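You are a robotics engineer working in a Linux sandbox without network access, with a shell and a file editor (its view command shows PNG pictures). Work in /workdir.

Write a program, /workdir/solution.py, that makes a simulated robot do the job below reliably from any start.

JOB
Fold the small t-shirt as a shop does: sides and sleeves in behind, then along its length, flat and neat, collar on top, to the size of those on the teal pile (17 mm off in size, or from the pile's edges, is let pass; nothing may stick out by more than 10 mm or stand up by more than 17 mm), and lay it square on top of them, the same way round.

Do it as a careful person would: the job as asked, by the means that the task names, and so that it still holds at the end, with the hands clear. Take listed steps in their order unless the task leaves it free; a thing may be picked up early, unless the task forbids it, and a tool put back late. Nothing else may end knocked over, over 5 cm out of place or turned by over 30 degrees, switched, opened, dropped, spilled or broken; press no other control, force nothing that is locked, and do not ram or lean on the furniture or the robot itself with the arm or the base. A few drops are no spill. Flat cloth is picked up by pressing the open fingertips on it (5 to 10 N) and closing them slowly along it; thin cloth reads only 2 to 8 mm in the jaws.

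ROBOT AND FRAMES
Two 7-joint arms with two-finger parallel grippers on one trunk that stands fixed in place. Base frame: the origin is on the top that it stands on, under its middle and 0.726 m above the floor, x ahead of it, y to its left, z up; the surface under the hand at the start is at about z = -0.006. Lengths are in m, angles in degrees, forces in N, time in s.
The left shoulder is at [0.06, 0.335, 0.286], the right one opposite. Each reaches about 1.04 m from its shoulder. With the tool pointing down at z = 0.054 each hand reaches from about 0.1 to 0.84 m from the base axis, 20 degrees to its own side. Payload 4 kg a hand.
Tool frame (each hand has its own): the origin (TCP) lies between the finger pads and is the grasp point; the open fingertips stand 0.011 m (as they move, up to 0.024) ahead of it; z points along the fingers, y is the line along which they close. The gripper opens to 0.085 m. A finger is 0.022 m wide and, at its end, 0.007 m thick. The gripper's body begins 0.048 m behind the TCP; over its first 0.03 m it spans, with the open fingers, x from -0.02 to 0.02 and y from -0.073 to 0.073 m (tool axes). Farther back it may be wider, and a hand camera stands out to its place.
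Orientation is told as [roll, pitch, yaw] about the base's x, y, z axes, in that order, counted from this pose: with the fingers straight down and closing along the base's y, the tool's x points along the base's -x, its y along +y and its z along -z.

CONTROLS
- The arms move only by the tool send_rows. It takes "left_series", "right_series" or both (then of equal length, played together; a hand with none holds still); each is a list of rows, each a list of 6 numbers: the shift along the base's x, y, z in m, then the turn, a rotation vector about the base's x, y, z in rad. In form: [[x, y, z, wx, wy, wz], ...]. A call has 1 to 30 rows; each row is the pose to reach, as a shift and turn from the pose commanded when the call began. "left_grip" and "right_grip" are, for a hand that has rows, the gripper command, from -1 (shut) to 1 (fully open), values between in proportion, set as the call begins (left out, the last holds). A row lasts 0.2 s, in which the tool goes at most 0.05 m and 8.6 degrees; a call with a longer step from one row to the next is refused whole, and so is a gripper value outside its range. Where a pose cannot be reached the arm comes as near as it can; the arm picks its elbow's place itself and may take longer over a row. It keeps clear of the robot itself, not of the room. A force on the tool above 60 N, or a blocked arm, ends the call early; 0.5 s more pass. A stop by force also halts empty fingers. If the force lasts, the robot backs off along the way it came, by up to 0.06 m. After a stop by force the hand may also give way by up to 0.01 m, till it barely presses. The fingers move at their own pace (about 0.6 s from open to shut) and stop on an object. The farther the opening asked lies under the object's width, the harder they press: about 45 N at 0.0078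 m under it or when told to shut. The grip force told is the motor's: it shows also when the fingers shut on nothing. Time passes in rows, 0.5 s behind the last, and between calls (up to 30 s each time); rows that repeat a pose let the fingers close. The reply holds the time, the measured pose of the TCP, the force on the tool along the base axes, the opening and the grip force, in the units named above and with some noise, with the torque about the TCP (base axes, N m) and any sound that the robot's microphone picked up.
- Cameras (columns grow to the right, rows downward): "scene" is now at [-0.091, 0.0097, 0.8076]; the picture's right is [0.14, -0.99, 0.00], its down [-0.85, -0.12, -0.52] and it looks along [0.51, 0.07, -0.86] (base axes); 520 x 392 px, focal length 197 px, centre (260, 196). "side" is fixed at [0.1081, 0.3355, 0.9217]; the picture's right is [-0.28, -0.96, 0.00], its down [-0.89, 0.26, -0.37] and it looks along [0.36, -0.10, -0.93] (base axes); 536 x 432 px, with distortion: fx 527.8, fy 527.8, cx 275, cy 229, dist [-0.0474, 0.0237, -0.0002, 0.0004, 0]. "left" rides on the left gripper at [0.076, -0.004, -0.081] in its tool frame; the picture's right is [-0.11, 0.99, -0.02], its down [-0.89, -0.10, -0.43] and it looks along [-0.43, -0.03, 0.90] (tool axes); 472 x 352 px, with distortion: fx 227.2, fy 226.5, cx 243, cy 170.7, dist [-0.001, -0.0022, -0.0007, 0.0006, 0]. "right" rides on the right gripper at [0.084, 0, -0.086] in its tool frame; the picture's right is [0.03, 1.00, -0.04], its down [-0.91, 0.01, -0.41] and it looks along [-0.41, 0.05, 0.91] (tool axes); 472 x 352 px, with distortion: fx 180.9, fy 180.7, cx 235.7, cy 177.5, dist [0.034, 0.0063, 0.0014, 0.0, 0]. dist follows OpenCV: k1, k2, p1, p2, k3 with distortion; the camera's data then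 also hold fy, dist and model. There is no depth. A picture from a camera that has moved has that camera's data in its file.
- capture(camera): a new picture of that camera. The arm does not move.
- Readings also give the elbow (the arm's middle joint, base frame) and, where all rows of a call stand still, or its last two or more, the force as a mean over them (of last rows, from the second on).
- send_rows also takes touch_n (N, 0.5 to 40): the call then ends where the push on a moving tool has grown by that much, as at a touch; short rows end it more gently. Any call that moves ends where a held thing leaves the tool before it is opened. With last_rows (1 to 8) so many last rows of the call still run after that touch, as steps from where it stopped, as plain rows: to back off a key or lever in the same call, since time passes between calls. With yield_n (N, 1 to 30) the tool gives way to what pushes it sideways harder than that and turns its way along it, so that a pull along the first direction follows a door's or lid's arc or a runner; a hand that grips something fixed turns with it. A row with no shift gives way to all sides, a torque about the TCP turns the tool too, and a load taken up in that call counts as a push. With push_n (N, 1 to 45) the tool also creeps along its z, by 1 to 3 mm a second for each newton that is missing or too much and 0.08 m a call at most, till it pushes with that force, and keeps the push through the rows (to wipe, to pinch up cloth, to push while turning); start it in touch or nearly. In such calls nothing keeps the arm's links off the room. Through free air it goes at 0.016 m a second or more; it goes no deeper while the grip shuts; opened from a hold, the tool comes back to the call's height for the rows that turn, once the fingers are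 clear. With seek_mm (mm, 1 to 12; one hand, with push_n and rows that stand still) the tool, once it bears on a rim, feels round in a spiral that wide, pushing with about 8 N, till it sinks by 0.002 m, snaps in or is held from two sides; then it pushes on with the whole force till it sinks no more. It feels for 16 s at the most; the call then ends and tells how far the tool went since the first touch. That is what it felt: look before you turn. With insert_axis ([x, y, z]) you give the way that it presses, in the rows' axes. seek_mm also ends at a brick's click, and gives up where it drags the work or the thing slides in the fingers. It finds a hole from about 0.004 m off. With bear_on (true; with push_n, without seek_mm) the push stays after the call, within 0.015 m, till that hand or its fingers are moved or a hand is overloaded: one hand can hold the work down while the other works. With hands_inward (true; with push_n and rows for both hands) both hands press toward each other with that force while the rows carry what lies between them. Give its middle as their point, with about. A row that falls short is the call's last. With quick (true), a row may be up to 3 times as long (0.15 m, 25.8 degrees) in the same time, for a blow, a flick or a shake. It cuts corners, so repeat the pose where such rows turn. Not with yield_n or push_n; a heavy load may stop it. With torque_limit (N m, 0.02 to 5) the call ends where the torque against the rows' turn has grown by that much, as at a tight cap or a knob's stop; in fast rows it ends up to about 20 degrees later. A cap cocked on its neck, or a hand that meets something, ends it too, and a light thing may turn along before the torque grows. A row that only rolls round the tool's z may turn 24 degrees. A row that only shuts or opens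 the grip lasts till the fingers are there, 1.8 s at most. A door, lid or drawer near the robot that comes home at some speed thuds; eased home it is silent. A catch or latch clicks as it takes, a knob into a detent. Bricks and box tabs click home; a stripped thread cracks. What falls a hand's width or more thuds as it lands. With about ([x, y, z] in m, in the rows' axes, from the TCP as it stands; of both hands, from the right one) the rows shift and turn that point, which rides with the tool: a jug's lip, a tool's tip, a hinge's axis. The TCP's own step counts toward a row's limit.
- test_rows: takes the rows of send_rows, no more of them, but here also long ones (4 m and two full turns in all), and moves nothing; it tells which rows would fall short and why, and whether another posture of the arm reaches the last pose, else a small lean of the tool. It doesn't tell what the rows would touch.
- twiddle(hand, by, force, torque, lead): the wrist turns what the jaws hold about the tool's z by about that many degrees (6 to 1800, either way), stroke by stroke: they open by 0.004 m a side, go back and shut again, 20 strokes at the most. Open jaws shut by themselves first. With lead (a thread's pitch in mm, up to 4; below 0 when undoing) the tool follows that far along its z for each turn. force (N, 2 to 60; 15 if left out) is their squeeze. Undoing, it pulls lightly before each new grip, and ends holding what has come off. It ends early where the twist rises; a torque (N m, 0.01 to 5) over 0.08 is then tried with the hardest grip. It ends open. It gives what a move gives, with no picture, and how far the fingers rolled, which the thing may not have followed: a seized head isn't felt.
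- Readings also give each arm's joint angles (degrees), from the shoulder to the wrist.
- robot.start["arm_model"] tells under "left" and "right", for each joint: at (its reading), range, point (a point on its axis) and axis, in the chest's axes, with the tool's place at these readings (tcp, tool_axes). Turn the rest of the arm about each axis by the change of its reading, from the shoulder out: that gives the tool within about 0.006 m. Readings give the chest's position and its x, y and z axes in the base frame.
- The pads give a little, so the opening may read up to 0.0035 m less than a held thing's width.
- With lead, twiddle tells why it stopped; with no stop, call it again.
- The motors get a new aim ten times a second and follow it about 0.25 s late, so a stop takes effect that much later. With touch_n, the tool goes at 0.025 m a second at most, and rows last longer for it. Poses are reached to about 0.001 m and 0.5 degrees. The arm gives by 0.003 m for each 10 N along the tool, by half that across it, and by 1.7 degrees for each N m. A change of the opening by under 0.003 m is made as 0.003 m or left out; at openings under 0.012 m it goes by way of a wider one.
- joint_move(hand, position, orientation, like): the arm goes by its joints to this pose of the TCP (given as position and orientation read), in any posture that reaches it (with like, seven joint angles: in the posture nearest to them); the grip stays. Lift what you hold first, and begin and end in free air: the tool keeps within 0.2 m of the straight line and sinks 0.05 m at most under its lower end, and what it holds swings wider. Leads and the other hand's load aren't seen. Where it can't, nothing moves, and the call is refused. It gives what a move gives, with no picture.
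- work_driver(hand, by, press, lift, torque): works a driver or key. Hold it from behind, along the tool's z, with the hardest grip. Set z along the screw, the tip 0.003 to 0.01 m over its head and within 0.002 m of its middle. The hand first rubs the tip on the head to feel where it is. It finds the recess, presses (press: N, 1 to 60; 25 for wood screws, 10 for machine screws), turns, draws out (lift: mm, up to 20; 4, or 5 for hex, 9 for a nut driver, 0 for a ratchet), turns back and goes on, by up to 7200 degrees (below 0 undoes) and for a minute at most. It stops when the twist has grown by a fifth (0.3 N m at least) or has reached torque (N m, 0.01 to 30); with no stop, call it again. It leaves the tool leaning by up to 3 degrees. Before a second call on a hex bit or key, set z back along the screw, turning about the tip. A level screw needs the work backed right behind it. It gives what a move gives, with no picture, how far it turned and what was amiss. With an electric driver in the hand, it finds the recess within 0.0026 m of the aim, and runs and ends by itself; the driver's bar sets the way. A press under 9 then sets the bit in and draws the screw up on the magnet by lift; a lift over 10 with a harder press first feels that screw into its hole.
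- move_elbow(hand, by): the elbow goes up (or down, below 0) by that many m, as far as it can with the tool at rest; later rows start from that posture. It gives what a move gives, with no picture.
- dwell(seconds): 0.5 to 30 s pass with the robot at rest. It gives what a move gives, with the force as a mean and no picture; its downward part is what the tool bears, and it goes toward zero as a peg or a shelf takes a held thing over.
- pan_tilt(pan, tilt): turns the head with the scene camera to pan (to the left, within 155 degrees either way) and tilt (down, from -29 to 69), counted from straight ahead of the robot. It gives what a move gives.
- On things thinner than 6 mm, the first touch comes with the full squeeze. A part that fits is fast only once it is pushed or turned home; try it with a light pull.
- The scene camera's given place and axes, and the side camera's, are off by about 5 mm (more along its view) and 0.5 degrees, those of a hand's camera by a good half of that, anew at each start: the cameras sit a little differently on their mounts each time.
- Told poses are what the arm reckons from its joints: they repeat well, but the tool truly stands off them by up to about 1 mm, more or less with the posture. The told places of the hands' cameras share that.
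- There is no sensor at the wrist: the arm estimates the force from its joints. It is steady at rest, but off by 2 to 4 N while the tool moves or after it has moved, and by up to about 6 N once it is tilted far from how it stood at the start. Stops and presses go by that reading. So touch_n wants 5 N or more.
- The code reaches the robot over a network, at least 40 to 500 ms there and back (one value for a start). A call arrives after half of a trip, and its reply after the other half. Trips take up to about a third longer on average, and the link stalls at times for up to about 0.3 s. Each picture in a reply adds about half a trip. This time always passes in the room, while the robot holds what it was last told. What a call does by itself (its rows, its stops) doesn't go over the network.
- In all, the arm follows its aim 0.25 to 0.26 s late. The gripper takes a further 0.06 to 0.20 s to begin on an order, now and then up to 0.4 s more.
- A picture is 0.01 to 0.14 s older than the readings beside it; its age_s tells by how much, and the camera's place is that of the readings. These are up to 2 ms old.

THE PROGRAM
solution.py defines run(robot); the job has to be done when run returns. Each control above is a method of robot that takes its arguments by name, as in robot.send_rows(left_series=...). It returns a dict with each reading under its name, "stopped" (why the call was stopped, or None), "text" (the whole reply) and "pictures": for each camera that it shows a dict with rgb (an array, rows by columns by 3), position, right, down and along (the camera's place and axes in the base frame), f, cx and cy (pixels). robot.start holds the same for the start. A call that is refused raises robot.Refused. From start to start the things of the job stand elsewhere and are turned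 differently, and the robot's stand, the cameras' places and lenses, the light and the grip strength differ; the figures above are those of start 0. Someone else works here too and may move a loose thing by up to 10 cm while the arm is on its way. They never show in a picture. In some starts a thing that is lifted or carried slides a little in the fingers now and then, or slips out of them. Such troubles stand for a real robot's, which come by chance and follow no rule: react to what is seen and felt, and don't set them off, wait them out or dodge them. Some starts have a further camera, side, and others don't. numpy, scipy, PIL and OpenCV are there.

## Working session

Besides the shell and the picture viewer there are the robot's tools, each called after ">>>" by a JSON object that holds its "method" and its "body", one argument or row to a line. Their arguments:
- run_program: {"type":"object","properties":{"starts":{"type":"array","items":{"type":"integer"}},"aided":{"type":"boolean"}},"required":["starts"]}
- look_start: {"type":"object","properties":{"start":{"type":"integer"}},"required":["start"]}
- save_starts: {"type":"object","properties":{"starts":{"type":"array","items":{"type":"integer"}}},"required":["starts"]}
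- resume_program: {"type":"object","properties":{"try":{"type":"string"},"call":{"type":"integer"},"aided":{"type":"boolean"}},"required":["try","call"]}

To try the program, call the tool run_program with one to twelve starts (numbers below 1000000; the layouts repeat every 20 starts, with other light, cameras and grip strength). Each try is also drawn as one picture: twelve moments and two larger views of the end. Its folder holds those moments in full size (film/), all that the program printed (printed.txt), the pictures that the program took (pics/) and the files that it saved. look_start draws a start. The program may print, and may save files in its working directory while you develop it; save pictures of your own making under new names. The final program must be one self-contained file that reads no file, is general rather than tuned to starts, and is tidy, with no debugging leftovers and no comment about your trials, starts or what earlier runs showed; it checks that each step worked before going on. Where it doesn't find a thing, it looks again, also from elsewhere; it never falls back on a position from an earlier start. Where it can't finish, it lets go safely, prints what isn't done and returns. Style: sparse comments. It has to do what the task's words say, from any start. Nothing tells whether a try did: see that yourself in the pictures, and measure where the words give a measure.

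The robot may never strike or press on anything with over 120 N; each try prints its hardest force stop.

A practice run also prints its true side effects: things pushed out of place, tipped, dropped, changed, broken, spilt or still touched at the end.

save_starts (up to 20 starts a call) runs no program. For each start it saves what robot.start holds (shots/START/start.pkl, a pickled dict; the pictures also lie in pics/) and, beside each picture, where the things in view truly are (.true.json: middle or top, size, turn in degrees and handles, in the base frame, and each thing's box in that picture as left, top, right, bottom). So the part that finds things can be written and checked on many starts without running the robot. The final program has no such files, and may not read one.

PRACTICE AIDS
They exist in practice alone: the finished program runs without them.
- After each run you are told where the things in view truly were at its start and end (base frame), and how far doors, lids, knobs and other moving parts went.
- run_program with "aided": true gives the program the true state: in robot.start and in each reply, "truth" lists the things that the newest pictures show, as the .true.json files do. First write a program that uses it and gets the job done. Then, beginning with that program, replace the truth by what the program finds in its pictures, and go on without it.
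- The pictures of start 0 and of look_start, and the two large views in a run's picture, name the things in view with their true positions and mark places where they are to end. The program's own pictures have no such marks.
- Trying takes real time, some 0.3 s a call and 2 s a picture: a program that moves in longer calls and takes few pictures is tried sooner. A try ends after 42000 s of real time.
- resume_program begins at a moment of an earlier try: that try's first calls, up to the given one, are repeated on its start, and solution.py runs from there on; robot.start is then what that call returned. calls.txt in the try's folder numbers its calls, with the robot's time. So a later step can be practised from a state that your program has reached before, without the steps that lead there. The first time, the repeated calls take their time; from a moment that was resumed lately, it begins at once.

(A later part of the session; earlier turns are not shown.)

View /workdir/m0.png

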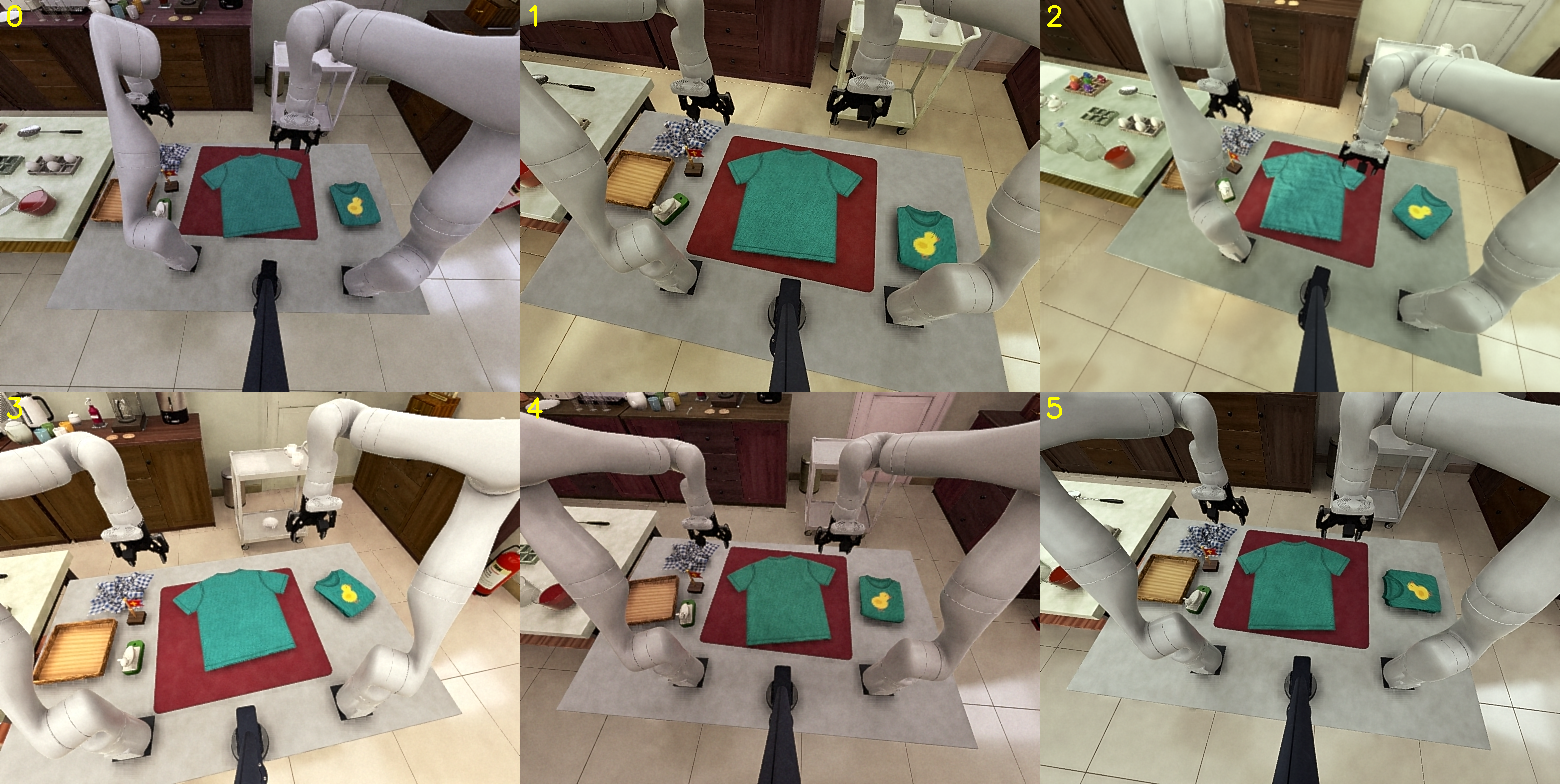

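View /workdir/m1.png

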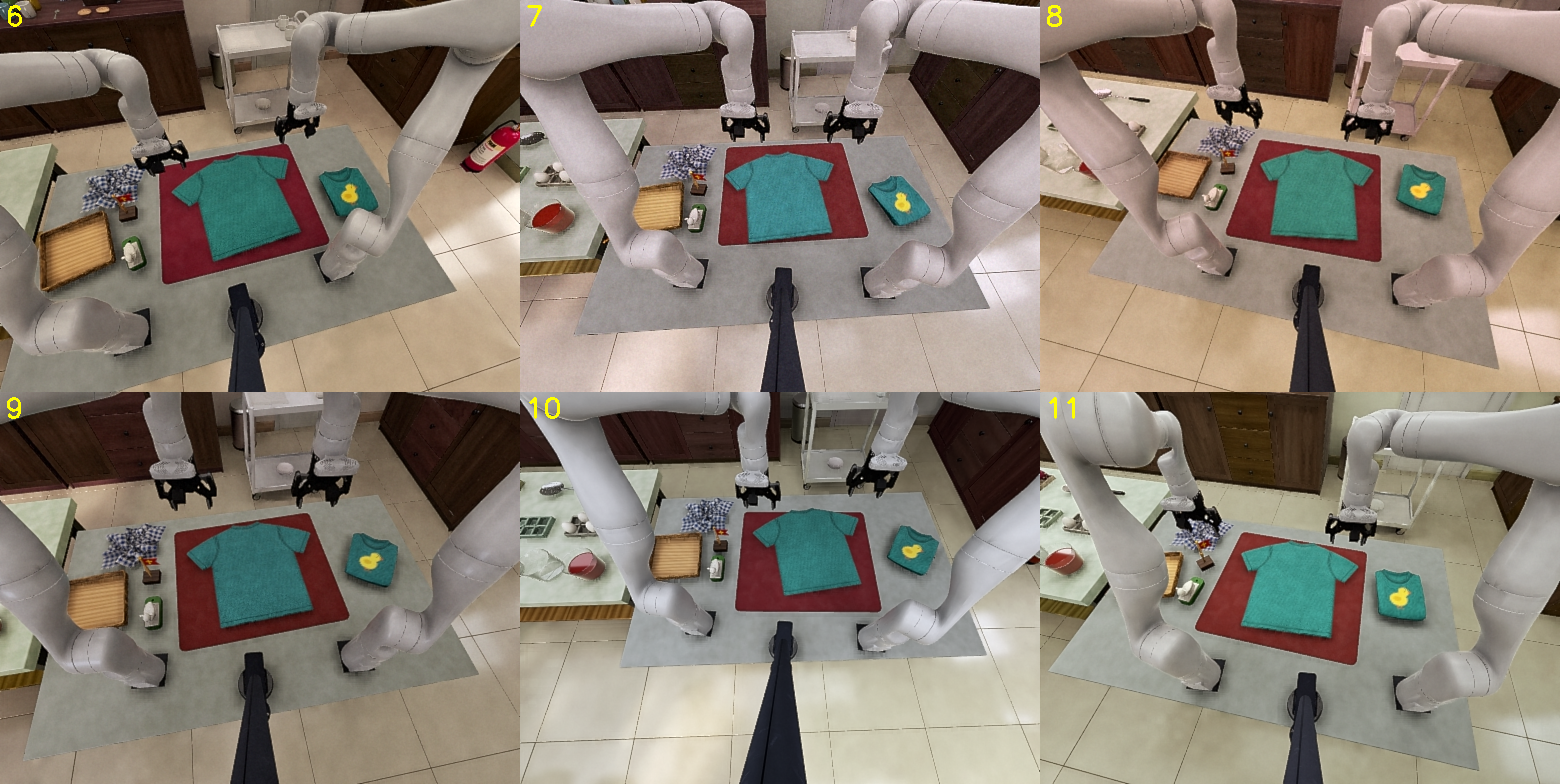

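View /workdir/m2.png

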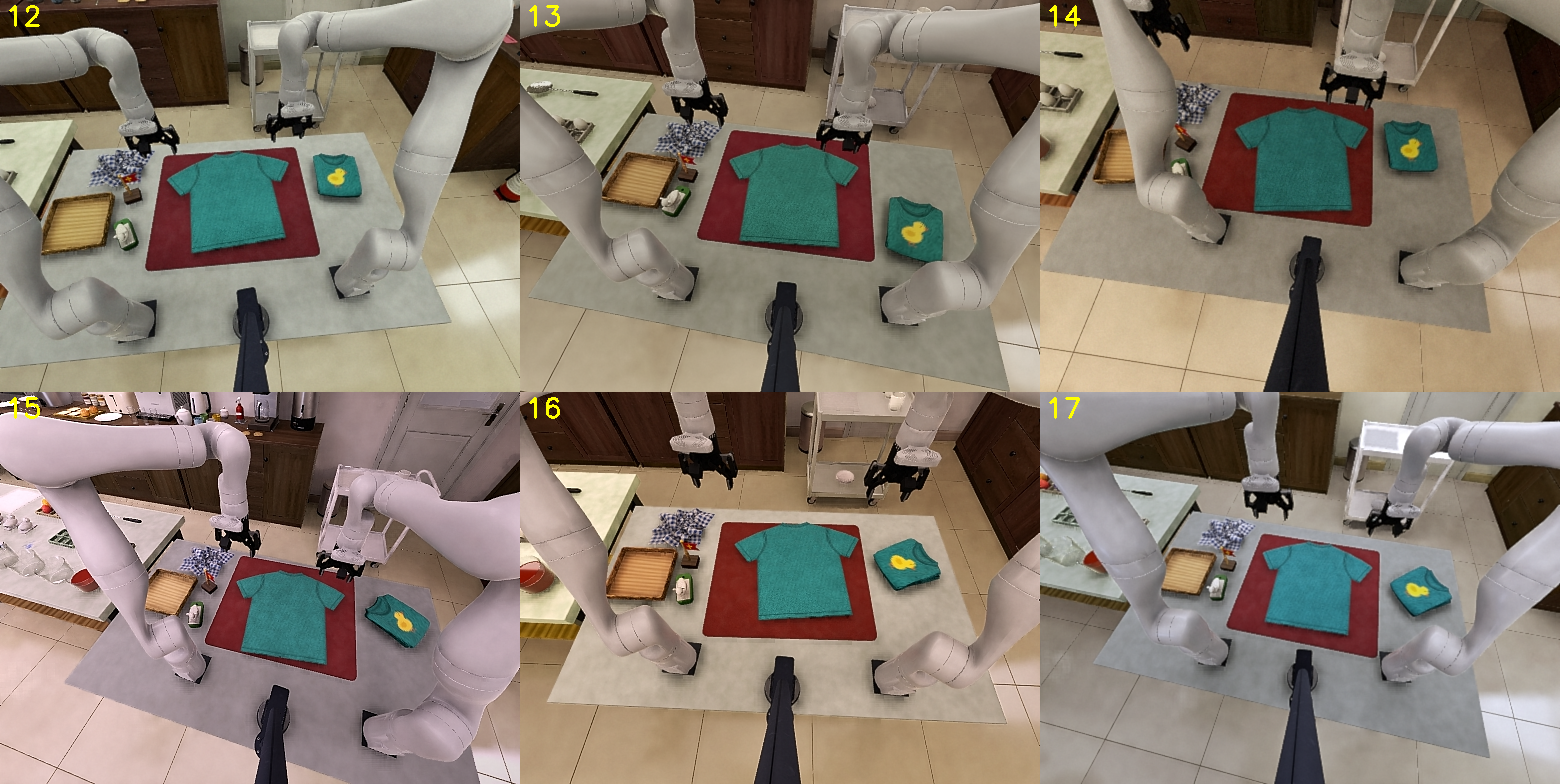

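>>> {"method": "look_start", "body": {
  "start": 1
}}

```text
clock: 0.0
left_position: [0.4617, 0.2865, 0.2648]
left_orientation: [0.0, 0.0, 0.0]
left_contact_force: [0.0, 0.0, 0.0]
left_ft_torque: [0.0, 0.0, 0.0]
left_grip_width: 0.085
left_grasp_force: 0.0
left_joint angles: [-33.7, 25.2, -57.4, 95.0, 22.2, 72.1, 151.8]
left_elbow: [0.2, 0.4341, 0.669]
right_position: [0.4458, -0.1112, 0.3232]
right_orientation: [0.0, 0.0, 0.0]
right_contact_force: [0.0, 0.0, 0.0]
right_ft_torque: [0.0, 0.0, 0.0]
right_grip_width: 0.085
right_grasp_force: 0.0
right_joint angles: [7.7, 21.7, -32.3, 80.2, 11.5, 81.4, 140.1]
right_elbow: [0.2118, -0.316, 0.6781]
chest position: [0.0001, -0.0001, 0.2858]
chest axes: [[1.0, -0.0001, 0.0], [0.0001, 1.0, 0.0], [0.0, 0.0, 1.0]]
head pan, tilt: [8.1, 59.5]
pictures: runs/002_start1/pics/000_scene.png, runs/002_start1/pics/000_right.png, runs/002_start1/pics/000_left.png, runs/002_start1/pics/000_side.png
```

View /workdir/runs/002_start1/pics/000_side.png

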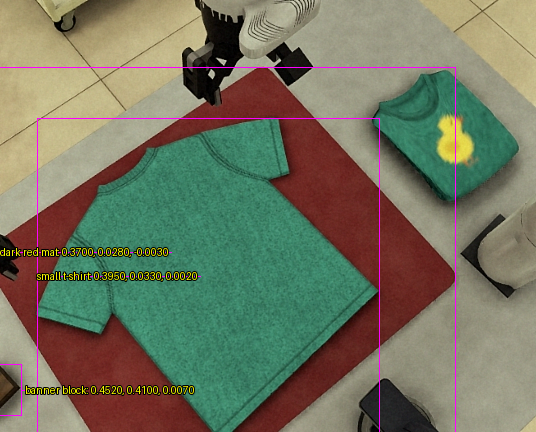

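```bash
cd /workdir && cat > vis.py <<'E'
import numpy as np, cv2
def project(pic, P):
    P=np.asarray(P,float)
    d=P-np.asarray(pic['position'])
    z=d@np.asarray(pic['along']); x=d@np.asarray(pic['right'])/z; y=d@np.asarray(pic['down'])/z
    if 'dist' in pic:
        k1,k2,p1,p2,k3=pic['dist']; r2=x*x+y*y; g=1+k1*r2+k2*r2**2+k3*r2**3
        x,y=x*g+2*p1*x*y+p2*(r2+2*x*x), y*g+p1*(r2+2*y*y)+2*p2*x*y
    return np.stack([pic['cx']+pic['f']*x, pic['cy']+pic.get('fy',pic['f'])*y],-1)
def ortho(pic,z,x0=0.1,x1=0.75,y0=-0.7,y1=0.5,res=0.001):
    xs=np.arange(x1,x0,-res); ys=np.arange(y1,y0,-res)
    X,Y=np.meshgrid(xs,ys,indexing='ij')
    uv=project(pic,np.stack([X,Y,np.full_like(X,z)],-1)).astype(np.float32)
    return cv2.remap(pic['rgb'],uv[...,0],uv[...,1],cv2.INTER_CUBIC)
E
python3 -c "
import pickle, json, numpy as np, cv2
from vis import *
out=[]
for s in [4]:
  d=pickle.load(open(f'shots/{s}/start.pkl','rb'))
  for c in ['side','right']:
    t=json.load(open(f'shots/{s}/pics/000_scene.true.json'))
    im=ortho(d['pictures'][c],-0.002 if c=='side' else 0.025)
    for o in t['things']:
        if 'shirt' in o['name']:
            print(o)
            for p in o['corners']+[o['centre']]+([o['neck']] if 'neck' in o else []):
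                cv2.circle(im,(int((0.5-p[1])*1000),int((0.75-p[0])*1000)),3,(255,0,255),-1)
    out.append(im)
cv2.imwrite('a.png',np.vstack(out)[:,:,::-1])
for s in range(20):
  names={}
  for c in ['scene','side','left','right']:
    for o in json.load(open(f'shots/{s}/pics/000_{c}.true.json'))['things']:
        names[(o['name'],tuple(o['centre']))]=o
  for k,o in names.items():
    if 'shirt' in k[0]:
        C=np.array(o.get('own_corners',o['corners']))
        print(s,k,np.round(np.linalg.norm(C-np.roll(C,-1,0),axis=1),3), np.round(np.linalg.norm(np.array(o['neck'])-(C[0]+C[1])/2),3) if 'neck' in o else '')
"

```

```text
{'name': 'small t-shirt', 'centre': [0.419, 0.006, -0.002], 'corners': [[0.502, 0.271, -0.001], [0.169, 0.144, -0.002], [0.209, -0.186, -0.002], [0.563, -0.23, -0.001]], 'top_z': 0.004, 'own_corners': [[0.209, -0.186, -0.002], [0.169, 0.144, -0.002], [0.502, 0.271, -0.001], [0.563, -0.23, -0.001]], 'lies_open': 1.0, 'neck': [0.62, 0.031, -0.002], 'box': [207, 163, 316, 253]}
{'name': 'folded t-shirt', 'centre': [0.399, -0.413, 0.022], 'corners': [[0.295, -0.33, 0.022], [0.276, -0.468, 0.022], [0.473, -0.518, 0.029], [0.499, -0.334, 0.029]], 'top_z': 0.032, 'box': [339, 183, 385, 230]}
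{'name': 'folded t-shirt', 'centre': [0.404, -0.42, 0.002], 'corners': [[0.305, -0.332, 0.005], [0.28, -0.469, 0.004], [0.473, -0.527, 0.009], [0.507, -0.345, 0.009]], 'top_z': 0.012, 'box': [340, 202, 382, 231]}
{'name': 'small t-shirt', 'centre': [0.419, 0.006, -0.002], 'corners': [[0.502, 0.271, -0.001], [0.169, 0.144, -0.002], [0.209, -0.186, -0.002], [0.563, -0.23, -0.001]], 'top_z': 0.004, 'own_corners': [[0.209, -0.186, -0.002], [0.169, 0.144, -0.002], [0.502, 0.271, -0.001], [0.563, -0.23, -0.001]], 'lies_open': 1.0, 'neck': [0.62, 0.031, -0.002], 'box': [207, 163, 316, 253]}
{'name': 'folded t-shirt', 'centre': [0.399, -0.413, 0.022], 'corners': [[0.295, -0.33, 0.022], [0.276, -0.468, 0.022], [0.473, -0.518, 0.029], [0.499, -0.334, 0.029]], 'top_z': 0.032, 'box': [339, 183, 385, 230]}
{'name': 'folded t-shirt', 'centre': [0.404, -0.42, 0.002], 'corners': [[0.305, -0.332, 0.005], [0.28, -0.469, 0.004], [0.473, -0.527, 0.009], [0.507, -0.345, 0.009]], 'top_z': 0.012, 'box': [340, 202, 382, 231]}
0 ('small t-shirt', (0.431, 0.106, 0.0)) [0.333 0.356 0.504 0.356] 0.434
0 ('folded t-shirt', (0.398, -0.35, 0.024)) [0.205 0.139 0.204 0.186] 
1 ('small t-shirt', (0.395, 0.033, 0.002)) [0.333 0.357 0.505 0.357] 0.435
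2 ('small t-shirt', (0.423, 0.158, 0.003)) [0.334 0.357 0.504 0.357] 0.434
2 ('folded t-shirt', (0.458, -0.336, 0.027)) [0.139 0.204 0.186 0.205] 
2 ('folded t-shirt', (0.46, -0.344, 0.007)) [0.139 0.203 0.184 0.203] 
3 ('small t-shirt', (0.478, -0.011, -0.002)) [0.332 0.356 0.505 0.357] 0.434
3 ('folded t-shirt', (0.478, -0.464, 0.021)) [0.204 0.139 0.203 0.186] 
3 ('folded t-shirt', (0.486, -0.466, 0.001)) [0.202 0.139 0.203 0.186] 
4 ('small t-shirt', (0.419, 0.006, -0.002)) [0.332 0.356 0.505 0.357] 0.434
4 ('folded t-shirt', (0.399, -0.413, 0.022)) [0.139 0.203 0.186 0.204] 
4 ('folded t-shirt', (0.404, -0.42, 0.002)) [0.139 0.202 0.185 0.202] 
5 ('small t-shirt', (0.424, 0.062, 0.004)) [0.334 0.356 0.505 0.357] 0.434
6 ('small t-shirt', (0.434, -0.099, -0.001)) [0.332 0.357 0.504 0.357] 0.434
6 ('folded t-shirt', (0.315, -0.518, 0.022)) [0.204 0.139 0.203 0.185] 
6 ('folded t-shirt', (0.321, -0.524, 0.002)) [0.139 0.203 0.185 0.203] 
7 ('small t-shirt', (0.444, 0.017, -0.002)) [0.333 0.357 0.504 0.357] 0.434
7 ('folded t-shirt', (0.406, -0.476, 0.021)) [0.204 0.139 0.204 0.186] 
7 ('folded t-shirt', (0.414, -0.478, 0.001)) [0.203 0.139 0.203 0.185] 
8 ('small t-shirt', (0.432, 0.025, 0.003)) [0.332 0.357 0.505 0.357] 0.435
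8 ('folded t-shirt', (0.487, -0.421, 0.027)) [0.14  0.204 0.186 0.204] 
8 ('folded t-shirt', (0.491, -0.428, 0.007)) [0.139 0.203 0.186 0.203] 
9 ('small t-shirt', (0.44, -0.026, 0.002)) [0.333 0.356 0.505 0.357] 0.435
9 ('folded t-shirt', (0.428, -0.484, 0.026)) [0.14  0.204 0.186 0.204] 
9 ('folded t-shirt', (0.431, -0.492, 0.006)) [0.139 0.203 0.185 0.203] 
10 ('small t-shirt', (0.472, -0.092, 0.003)) [0.332 0.357 0.505 0.357] 0.434
10 ('folded t-shirt', (0.476, -0.547, 0.026)) [0.139 0.204 0.186 0.204] 
10 ('folded t-shirt', (0.479, -0.555, 0.006)) [0.139 0.202 0.185 0.203] 
11 ('small t-shirt', (0.466, 0.079, 0.0)) [0.332 0.358 0.505 0.357] 0.434
11 ('folded t-shirt', (0.429, -0.338, 0.024)) [0.204 0.14  0.204 0.186] 
11 ('folded t-shirt', (0.435, -0.344, 0.004)) [0.203 0.139 0.202 0.185] 
12 ('small t-shirt', (0.477, 0.001, 0.002)) [0.333 0.356 0.504 0.357] 0.434
12 ('folded t-shirt', (0.477, -0.436, 0.025)) [0.139 0.204 0.186 0.204] 
12 ('folded t-shirt', (0.482, -0.443, 0.005)) [0.138 0.202 0.185 0.203] 
13 ('small t-shirt', (0.452, 0.011, 0.006)) [0.333 0.357 0.504 0.357] 0.435
13 ('folded t-shirt', (0.315, -0.413, 0.029)) [0.139 0.204 0.186 0.204] 
13 ('folded t-shirt', (0.32, -0.42, 0.009)) [0.14  0.203 0.185 0.202] 
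14 ('small t-shirt', (0.408, 0.099, 0.001)) [0.334 0.357 0.506 0.357] 0.435
14 ('folded t-shirt', (0.515, -0.292, 0.024)) [0.204 0.139 0.204 0.186] 
14 ('folded t-shirt', (0.522, -0.296, 0.004)) [0.203 0.139 0.202 0.186] 
15 ('small t-shirt', (0.428, 0.056, 0.005)) [0.333 0.357 0.505 0.357] 0.434
15 ('folded t-shirt', (0.507, -0.399, 0.028)) [0.205 0.139 0.204 0.186] 
15 ('folded t-shirt', (0.515, -0.396, 0.008)) [0.202 0.138 0.203 0.185] 
16 ('small t-shirt', (0.47, -0.027, -0.002)) [0.333 0.356 0.505 0.358] 0.434
16 ('folded t-shirt', (0.498, -0.445, 0.021)) [0.139 0.204 0.186 0.203] 
16 ('folded t-shirt', (0.496, -0.453, 0.001)) [0.14  0.202 0.186 0.202] 
17 ('small t-shirt', (0.411, -0.018, 0.004)) [0.333 0.357 0.505 0.357] 0.434
17 ('folded t-shirt', (0.386, -0.479, 0.027)) [0.139 0.203 0.186 0.204] 
17 ('folded t-shirt', (0.384, -0.487, 0.007)) [0.139 0.202 0.185 0.203] 
18 ('small t-shirt', (0.421, -0.018, 0.005)) [0.333 0.357 0.502 0.351] 0.435
18 ('folded t-shirt', (0.284, -0.466, 0.029)) [0.205 0.139 0.205 0.185] 
18 ('folded t-shirt', (0.291, -0.471, 0.009)) [0.202 0.139 0.202 0.186] 
19 ('small t-shirt', (0.457, -0.002, 0.006)) [0.333 0.356 0.504 0.357] 0.434
19 ('folded t-shirt', (0.306, -0.418, 0.029)) [0.205 0.14  0.203 0.186] 
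19 ('folded t-shirt', (0.314, -0.422, 0.009)) [0.202 0.14  0.202 0.184] 
```

View /workdir/a.png

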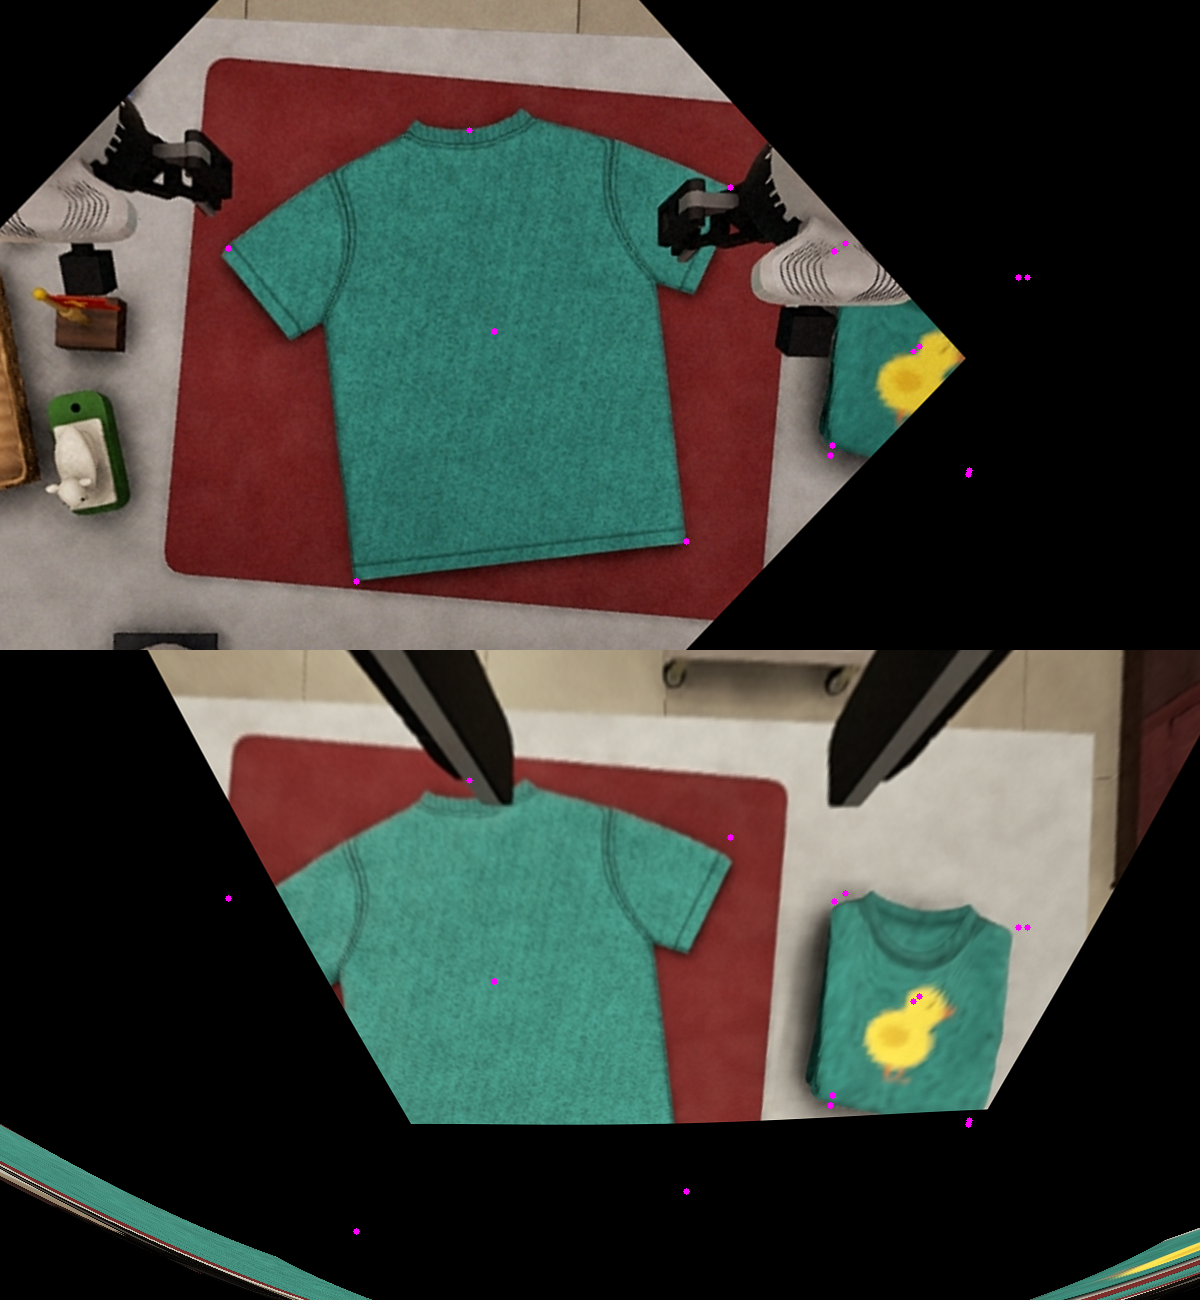

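```bash
mkdir -p /workdir/dev && cd /workdir/dev && cat > lib0.py <<'E'
import time, pickle
import numpy as np, cv2
from scipy.spatial.transform import Rotation as Rot
R0 = np.diag([-1.0, 1.0, -1.0])
UP = np.array([0, 0, 1.0])
def Rz(a): return Rot.from_euler('z', a, degrees=True).as_matrix()
def Rax(ax, a):
    ax = np.asarray(ax, float)
    return Rot.from_rotvec(ax / np.linalg.norm(ax) * np.radians(a)).as_matrix()
def down(yaw): return Rz(yaw) @ R0
def grip(w): return float(np.clip(w / 0.085 * 2 - 1, -1, 1))

class Bot:
    def __init__(s, robot):
        s.r = robot; s.last = robot.start; s.n = 0; s.t0 = time.time()
        s.model = robot.start.get('arm_model')
    def pos(s, h): return np.array(s.last[h + '_position'], float)
    def rot(s, h): return Rot.from_euler('xyz', s.last[h + '_orientation'], degrees=True).as_matrix() @ R0
    def q(s, h): return np.array(s.last[h + '_joint angles'], float)
    def log(s, tag, hands=('left', 'right')):
        L = s.last
        for h in hands:
            print(f"[{s.n}] t={L['clock']:.1f} {tag} {h[0]} p={L[h+'_position']} o={L[h+'_orientation']} F={L[h+'_contact_force']} w={L[h+'_grip_width']} g={L[h+'_grasp_force']} q={np.round(L[h+'_joint angles']).astype(int).tolist()} {L['stopped'] or ''}")
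    def call(s, name, **k):
        r = getattr(s.r, name)(**k); s.n += 1
        if 'left_position' in r: s.last = r
        return r
    def shot(s, cam, name):
        p = s.call('capture', camera=cam)['pictures'][cam]
        pickle.dump(p, open(f'{name}_{cam}.pkl', 'wb'))
        return p
    def path(s, paths, grips={}, tag='', **k):
        n = max(len(p) for p in paths.values())
        for i in range(0, n, 30):
            a = dict(k)
            for h, P in paths.items():
                P = list(P) + [P[-1]] * (n - len(P))
                p0, r0 = s.pos(h), s.rot(h)
                a[h + '_series'] = [[float(v) for v in np.r_[p - p0, Rot.from_matrix(r @ r0.T).as_rotvec()]] for p, r in P[i:i + 30]]
                if h in grips and i == 0: a[h + '_grip'] = grip(grips[h])
            r = s.call('send_rows', **a)
            if r['stopped']: break
        s.log(tag, list(paths))
        return r
    def line(s, h, p, r=None, step=0.04, turn=7.5, n=None, start=None):
        p0, r0 = start or (s.pos(h), s.rot(h))
        r = r0 if r is None else r
        w = Rot.from_matrix(r @ r0.T).as_rotvec()
        n = n or max(1, int(np.ceil(max(np.linalg.norm(p - p0) / step, np.degrees(np.linalg.norm(w)) / turn))))
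        return [(p0 + (p - p0) * t, Rot.from_rotvec(w * t).as_matrix() @ r0) for t in np.arange(1, n + 1) / n]
    def move(s, goals, step=0.04, grips={}, tag='move', **k):
        n = max(len(s.line(h, np.array(p, float), r, step)) for h, (p, r) in goals.items())
        return s.path({h: s.line(h, np.array(p, float), r, n=n) for h, (p, r) in goals.items()}, grips, tag, **k)
    def still(s, hands, n=1, grips={}, tag='still', **k):
        a = dict(k)
        for h in hands:
            a[h + '_series'] = [[0.0] * 6] * n
            if h in grips: a[h + '_grip'] = grip(grips[h])
        r = s.call('send_rows', **a); s.log(tag, hands); return r
    def jmove(s, h, p, r, like=None):
        o = Rot.from_matrix(r @ R0.T).as_euler('xyz', degrees=True)
        k = {} if like is None else {'like': [float(v) for v in like]}
        rr = s.call('joint_move', hand=h, position=[float(v) for v in p], orientation=[float(v) for v in o], **k); s.log('jmove', [h]); return rr
E
cat > e1.py <<'E'
def run(robot):
    b = Bot(robot)
    import os; print(os.getcwd())
    T = robot.start['truth']; T = T['things'] if isinstance(T, dict) else T
    sh = [o for o in T if o['name'] == 'small t-shirt'][0]
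    C = np.array(sh['own_corners']); O = (C[0] + C[1]) / 2
    V = (C[1] - C[0]); V[2] = 0; V /= np.linalg.norm(V); U = np.cross(V, UP)
    yaw = np.degrees(np.arctan2(U[1], U[0])); O[2] = -0.004
    S = lambda u, v, z=0: O + u * U + v * V + z * UP
    t = time.time()
    r = b.move({'right': (S(0.02, -0.14, 0.05), down(yaw)), 'left': ([0.3, 0.08, 0.12], down(-70))}, grips={'right': 0.035})
    print(r['text'], list(r['pictures']), time.time() - t)
    r = b.move({'right': (S(0.02, -0.14, 0.01), down(yaw))}, step=0.004, touch_n=6)
    print(r['text'], time.time() - t)
    b.shot('left', 'a')
    for w in (0.027, 0.019, 0.012, 0):
        r = b.still(['right'], 2, {'right': w}, push_n=7)
    print(r['text'], time.time() - t)
    b.shot('left', 'b'); b.shot('right', 'b')
    r = b.move({'right': (S(0.02, -0.12, 0.07), down(yaw))}, step=0.01)
    b.shot('left', 'c'); b.shot('right', 'c')
    r = b.move({'right': (S(0.02, -0.05, 0.035), down(yaw))}, step=0.01)
    b.shot('left', 'd'); b.shot('right', 'd')
    b.still(['right'], 2, {'right': 0.03})
    r = b.move({'right': (S(0.02, -0.05, 0.15), down(yaw))}, step=0.02)
    b.shot('left', 'e'); b.shot('right', 'e')
    print(r.get('truth'), time.time() - t)
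E
cat lib0.py e1.py > ../solution.py
```

```text
(no output)
```

>>> {"method": "run_program", "body": {
  "starts": [4],
  "aided": true
}}

```text
start 4: the program ran to its end; ended at 30 s after 19 calls; force stops 0; side effects: none; picture: runs/003_start4/film.png
truly, at the start (base frame, m): small t-shirt middle [0.419, 0.006, -0.002], its own corners (two of the hem, then the upper outer ends) [[0.209, -0.186, -0.002], [0.169, 0.144, -0.002], [0.502, 0.271, -0.001], [0.563, -0.23, -0.001]], the middle of its top edge [0.62, 0.031, -0.002], 100% lying open; easter banner middle [0.422, 0.378, 0.065], turned -92.0 degrees; banner block middle [0.423, 0.406, 0.004], turned -92.0 degrees; plaster lamb middle [0.295, 0.407, 0.032], turned -168.0 degrees; dark red mat middle [0.411, 0.017, -0.006], turned -95.0 degrees; checked napkin middle [0.612, 0.486, 0.003], its own corners [[0.521, 0.607, -0.007], [0.516, 0.391, -0.007], [0.698, 0.353, -0.007], [0.7, 0.588, -0.007]], 48% lying open; folded t-shirt middle [0.399, -0.413, 0.022]; folded t-shirt middle [0.404, -0.42, 0.002]; square basket middle [0.352, 0.587, 0.007], turned -79.0 degrees
truly, at the end (base frame, m): small t-shirt middle [0.411, 0.009, 0.0], its own corners (two of the hem, then the upper outer ends) [[0.195, -0.091, 0.011], [0.162, 0.131, 0.001], [0.493, 0.267, 0.0], [0.525, -0.222, 0.0]], the middle of its top edge [0.615, 0.028, -0.002], 94% lying open; dark red mat middle [0.411, 0.017, -0.006], turned -95.0 degrees; easter banner middle [0.422, 0.378, 0.065], turned -92.0 degrees; plaster lamb middle [0.295, 0.407, 0.032], turned -168.0 degrees; banner block middle [0.423, 0.406, 0.004], turned -92.0 degrees; folded t-shirt middle [0.399, -0.413, 0.022]; folded t-shirt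 middle [0.404, -0.42, 0.002]
ngles: [5.3, 34.3, -57.7, 119.3, 39.6, 48.1, 163.1]
left_elbow: [0.2932, 0.3168, 0.6361]
right_position: [0.2263, -0.1572, 0.0223]
right_orientation: [0.3, -0.1, 6.9]
right_contact_force: [-0.4, -1.5, 6.7]
right_mean force: [-0.33, -1.44, 7.01]
right_ft_torque: [0.35, -0.06, -0.05]
right_grip_width: 0.0044
right_grasp_force: 11.6
right_joint angles: [39.5, 31.7, -8.0, 144.8, 48.9, 5.3, 91.9]
right_elbow: [0.2339, -0.1942, 0.6439]
right joints allow a turn about the tool's z of: [350.0, -120.0]
chest position: [-0.0, -0.0001, 0.2859]
chest axes: [[1.0, 0.0, 0.0], [0.0, 1.0, 0.0], [0.0, 0.0, 1.0]]
head pan, tilt: [2.7, 57.3] 128.2740559577942
[10] t=20.6 move r p=[0.2235, -0.1376, 0.0653] o=[-0.4, 0.2, 6.9] F=[-0.8, -1.1, -1.1] w=0.0044 g=11.7 q=[26, 26, -30, 139, 36, 22, 99] 
[13] t=24.3 move r p=[0.2141, -0.0689, 0.0304] o=[-0.1, -0.1, 6.9] F=[0.0, -2.7, 1.6] w=0.0044 g=11.4 q=[43, 34, -22, 133, 40, 20, 87] 
[16] t=27.1 still r p=[0.2143, -0.0688, 0.0305] o=[0.0, -0.2, 6.9] F=[-0.2, -2.7, -0.2] w=0.0303 g=0.1 q=[43, 34, -22, 133, 40, 20, 87] 
[17] t=29.1 move r p=[0.2144, -0.0681, 0.1456] o=[0.1, 0.0, 6.8] F=[0.6, -2.2, -0.2] w=0.0303 g=0.0 q=[23, 20, -45, 125, 20, 43, 106] 
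[{'name': 'small t-shirt', 'centre': [0.411, 0.009, 0.0], 'corners': [[0.482, 0.273, 0.0], [0.162, 0.131, 0.001], [0.2, -0.114, 0.01], [0.635, -0.026, -0.002]], 'top_z': 0.029, 'own_corners': [[0.195, -0.091, 0.011], [0.162, 0.131, 0.001], [0.493, 0.267, 0.0], [0.525, -0.222, 0.0]], 'lies_open': 0.94, 'neck': [0.615, 0.028, -0.002]}, {'name': 'dark red mat', 'centre': [0.411, 0.017, -0.006], 'size': [0.6, 0.52, 0.004], 'yaw': -95.0, 'tilt': 0, 'foot_top_z': [-0.008, -0.004]}, {'name': 'easter banner', 'centre': [0.422, 0.378, 0.065], 'size': [0.06, 0.013, 0.137], 'yaw': -92.0, 'tilt': 4, 'foot_top_z': [-0.005, 0.135]}, {'name': 'plaster lamb', 'centre': [0.295, 0.407, 0.032], 'size': [0.12, 0.056, 0.08], 'yaw': -168.0, 'tilt': 0, 'foot_top_z': [-0.008, 0.072]}, {'name': 'banner block', 'centre': [0.423, 0.406, 0.004], 'size': [0.06, 0.05, 0.024], 'yaw': -92.0, 'tilt': 0, 'foot_top_z': [-0.008, 0.016]}, {'name': 'folded t-shirt', 'centre': [0.399, -0.413, 0.022], 'corners': [[0.295, -0.33, 0.022], [0.276, -0.468, 0.022], [0.473, -0.518, 0.029], [0.499, -0.334, 0.029]], 'top_z': 0.032}, {'name': 'folded t-shirt', 'centre': [0.404, -0.42, 0.002], 'corners': [[0.305, -0.332, 0.005], [0.28, -0.469, 0.004], [0.473, -0.527, 0.009], [0.507, -0.345, 0.009]], 'top_z': 0.012}] 242.68787932395935
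```

```bash
cd /workdir/runs/003_start4; ls . pics film; cat calls.txt; head -120 printed.txt | cut -c1-250 | grep -v -E "^(left|chest|head)"
```

```text
.:
a_left.pkl
b_left.pkl
b_right.pkl
c_left.pkl
c_right.pkl
calls.txt
d_left.pkl
d_right.pkl
e_left.pkl
e_right.pkl
film
film.png
pics
printed.txt
solution.py

film:
00_0s.png
01_6s.png
02_6s.png
03_11s.png
04_11s.png
05_17s.png
06_17s.png
07_24s.png
08_24s.png
09_30s.png
10_30s.png
11_30s.png

pics:
000_left.json
000_left.png
000_right.json
000_right.png
000_scene.json
000_scene.png
000_side.json
000_side.png
004_left.json
004_left.png
011_left.json
011_left.png
012_right.json
012_right.png
014_left.json
014_left.png
015_right.json
015_right.png
018_left.json
018_left.png
019_right.json
019_right.png
022_left.json
022_left.png
024_right.json
024_right.png
1 3.1 s send_rows
2 5.6 s send_rows
3 6.0 s capture
4 8.2 s send_rows
5 9.7 s send_rows
6 11.3 s send_rows
7 17.5 s send_rows
8 17.9 s capture
9 18.4 s capture
10 20.6 s send_rows
11 21.0 s capture
12 21.6 s capture
13 24.3 s send_rows
14 24.6 s capture
15 25.2 s capture
16 27.1 s send_rows
17 29.1 s send_rows
18 29.6 s capture
19 30.1 s capture
/workdir/runs/003_start4
[1] t=3.1 move r p=[0.2254, -0.1572, 0.0458] o=[0.1, 0.0, 6.9] F=[-1.1, -0.7, 0.5] w=0.0357 g=0.1 q=[30, 28, -20, 143, 42, 14, 97] 
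[1] t=3.1 move l p=[0.3002, 0.08, 0.1197] o=[-0.1, 0.1, -69.9] F=[-1.4, -0.2, -1.2] w=0.0853 g=0.0 q=[5, 34, -58, 119, 40, 48, 163] 
clock: 3.1
right_position: [0.2254, -0.1572, 0.0458]
right_orientation: [0.1, 0.0, 6.9]
right_contact_force: [-1.1, -0.7, 0.5]
right_ft_torque: [0.0, -0.09, 0.04]
right_grip_width: 0.0357
right_grasp_force: 0.1
right_joint angles: [30.1, 27.7, -20.4, 143.4, 42.3, 13.9, 97.1]
right_elbow: [0.2299, -0.2379, 0.659]
right joints allow a turn about the tool's z of: [360.0, -120.0]
[2] t=5.6 move r p=[0.2259, -0.1577, 0.0212] o=[0.1, 0.1, 6.9] F=[-1.2, -2.6, 4.0] w=0.0357 g=0.2 q=[40, 32, -8, 145, 49, 5, 92] stopped in row 8 (right hand): the force on the tool changed by as much as was asked; the commanded pose now lies on the 
clock: 5.6
right_position: [0.2259, -0.1577, 0.0212]
right_orientation: [0.1, 0.1, 6.9]
right_contact_force: [-1.2, -2.6, 4.0]
right_ft_torque: [0.26, -0.23, -0.13]
right_grip_width: 0.0357
right_grasp_force: 0.2
right_joint angles: [39.7, 32.0, -7.8, 144.7, 48.7, 5.3, 92.0]
right_elbow: [0.2341, -0.192, 0.643]
right joints allow a turn about the tool's z of: [350.0, -120.0]
stopped in row 8 (right hand): the force on the tool changed by as much as was asked; the commanded pose now lies on the row's line, as far along as the tool got 8.699889421463013
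[4] t=8.2 still r p=[0.226, -0.1569, 0.022] o=[0.2, -0.1, 7.0] F=[-0.7, -0.3, 4.2] w=0.0269 g=0.4 q=[40, 32, -8, 145, 49, 5, 92] 
[5] t=9.7 still r p=[0.2262, -0.1561, 0.022] o=[0.3, -0.2, 7.2] F=[-0.9, 1.6, 8.2] w=0.0163 g=2.1 q=[40, 32, -8, 145, 49, 5, 92] 
[6] t=11.3 still r p=[0.2262, -0.1569, 0.0223] o=[0.0, -0.3, 7.2] F=[0.0, 0.4, 7.6] w=0.0109 g=1.2 q=[40, 32, -8, 145, 49, 6, 92] 
[7] t=17.5 still r p=[0.2263, -0.1572, 0.0223] o=[0.3, -0.1, 6.9] F=[-0.4, -1.5, 6.7] w=0.0044 g=11.6 q=[40, 32, -8, 145, 49, 5, 92] 
clock: 17.5
right_position: [0.2263, -0.1572, 0.0223]
right_orientation: [0.3, -0.1, 6.9]
right_contact_force: [-0.4, -1.5, 6.7]
right_mean force: [-0.33, -1.44, 7.01]
right_ft_torque: [0.35, -0.06, -0.05]
right_grip_width: 0.0044
right_grasp_force: 11.6
right_joint angles: [39.5, 31.7, -8.0, 144.8, 48.9, 5.3, 91.9]
right_elbow: [0.2339, -0.1942, 0.6439]
right joints allow a turn about the tool's z of: [350.0, -120.0]
[10] t=20.6 move r p=[0.2235, -0.1376, 0.0653] o=[-0.4, 0.2, 6.9] F=[-0.8, -1.1, -1.1] w=0.0044 g=11.7 q=[26, 26, -30, 139, 36, 22, 99] 
[13] t=24.3 move r p=[0.2141, -0.0689, 0.0304] o=[-0.1, -0.1, 6.9] F=[0.0, -2.7, 1.6] w=0.0044 g=11.4 q=[43, 34, -22, 133, 40, 20, 87] 
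[16] t=27.1 still r p=[0.2143, -0.0688, 0.0305] o=[0.0, -0.2, 6.9] F=[-0.2, -2.7, -0.2] w=0.0303 g=0.1 q=[43, 34, -22, 133, 40, 20, 87] 
[17] t=29.1 move r p=[0.2144, -0.0681, 0.1456] o=[0.1, 0.0, 6.8] F=[0.6, -2.2, -0.2] w=0.0303 g=0.0 q=[23, 20, -45, 125, 20, 43, 106] 
[{'name': 'small t-shirt', 'centre': [0.411, 0.009, 0.0], 'corners': [[0.482, 0.273, 0.0], [0.162, 0.131, 0.001], [0.2, -0.114, 0.01], [0.635, -0.026, -0.002]], 'top_z': 0.029, 'own_corners': [[0.195, -0.091, 0.011], [0.162, 0.131, 0.001], [0.493, 0.
```

View /workdir/runs/003_start4/film.png

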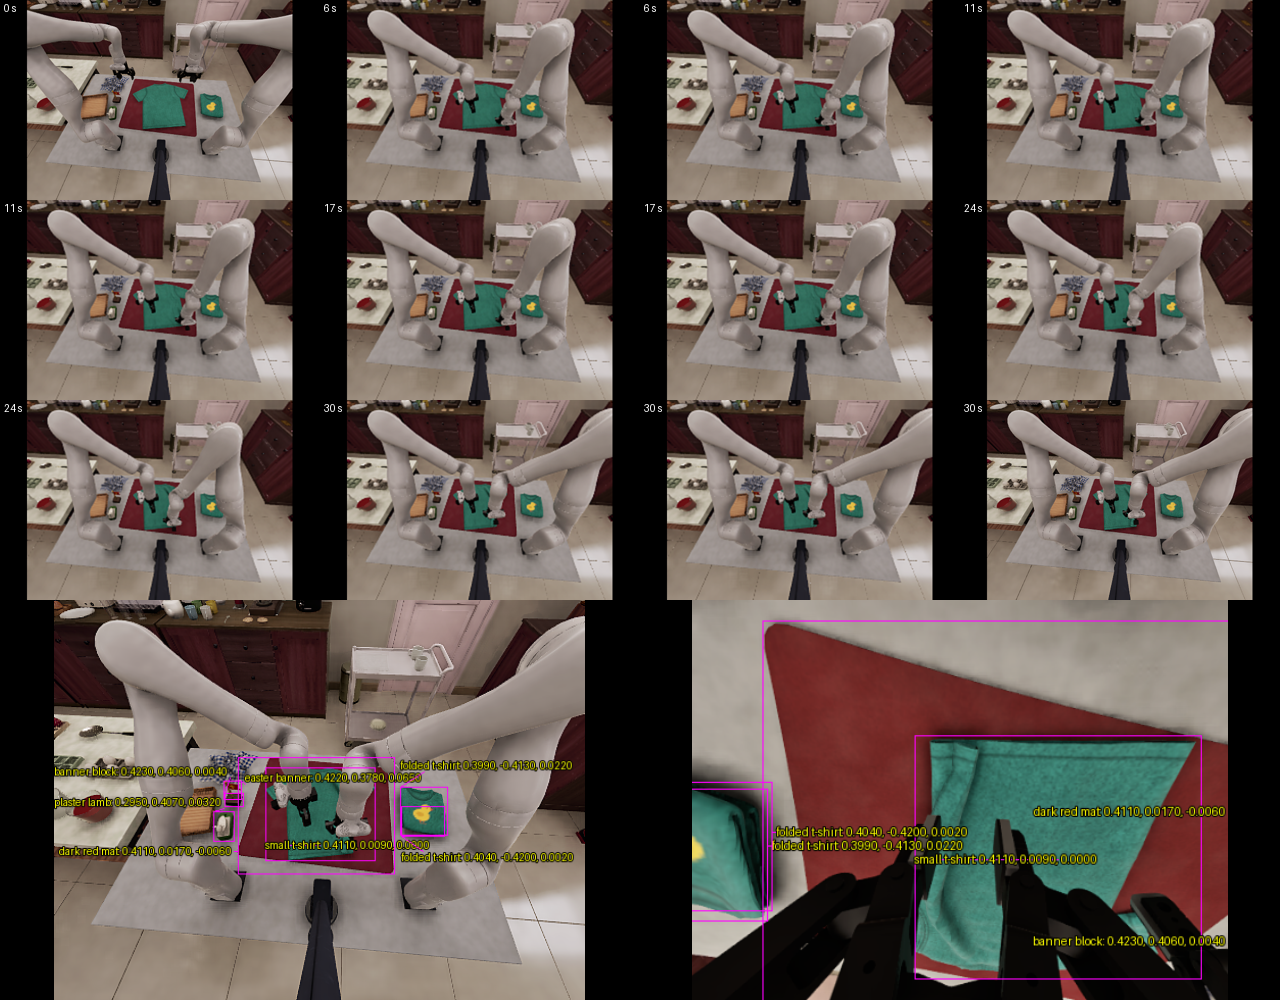

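```bash
cd /workdir && cat > dev/mont.py <<'E'
import sys, glob, pickle, numpy as np, cv2, os
def load(f):
    if f.endswith('.pkl'): return pickle.load(open(f,'rb'))['rgb'][:,:,::-1].copy()
    return cv2.imread(f)
out=sys.argv[1]; cols=int(sys.argv[2]); fs=sys.argv[3:]
ims=[]
for f in fs:
    im=load(f)
    if 'left' in os.path.basename(f) or 'right' in os.path.basename(f): im=np.ascontiguousarray(im[::-1,::-1])
    im=cv2.resize(im,(472,352),interpolation=cv2.INTER_AREA); cv2.putText(im,os.path.basename(f)[:-4],(3,14),0,0.5,(0,255,255),1); ims.append(im)
while len(ims)%cols: ims.append(np.zeros_like(ims[0]))
cv2.imwrite(out,np.vstack([np.hstack(ims[i:i+cols]) for i in range(0,len(ims),cols)]))
E
cd runs/003_start4 && python3 ../../dev/mont.py /workdir/a.png 3 *.pkl
```

```text
(no output)
```

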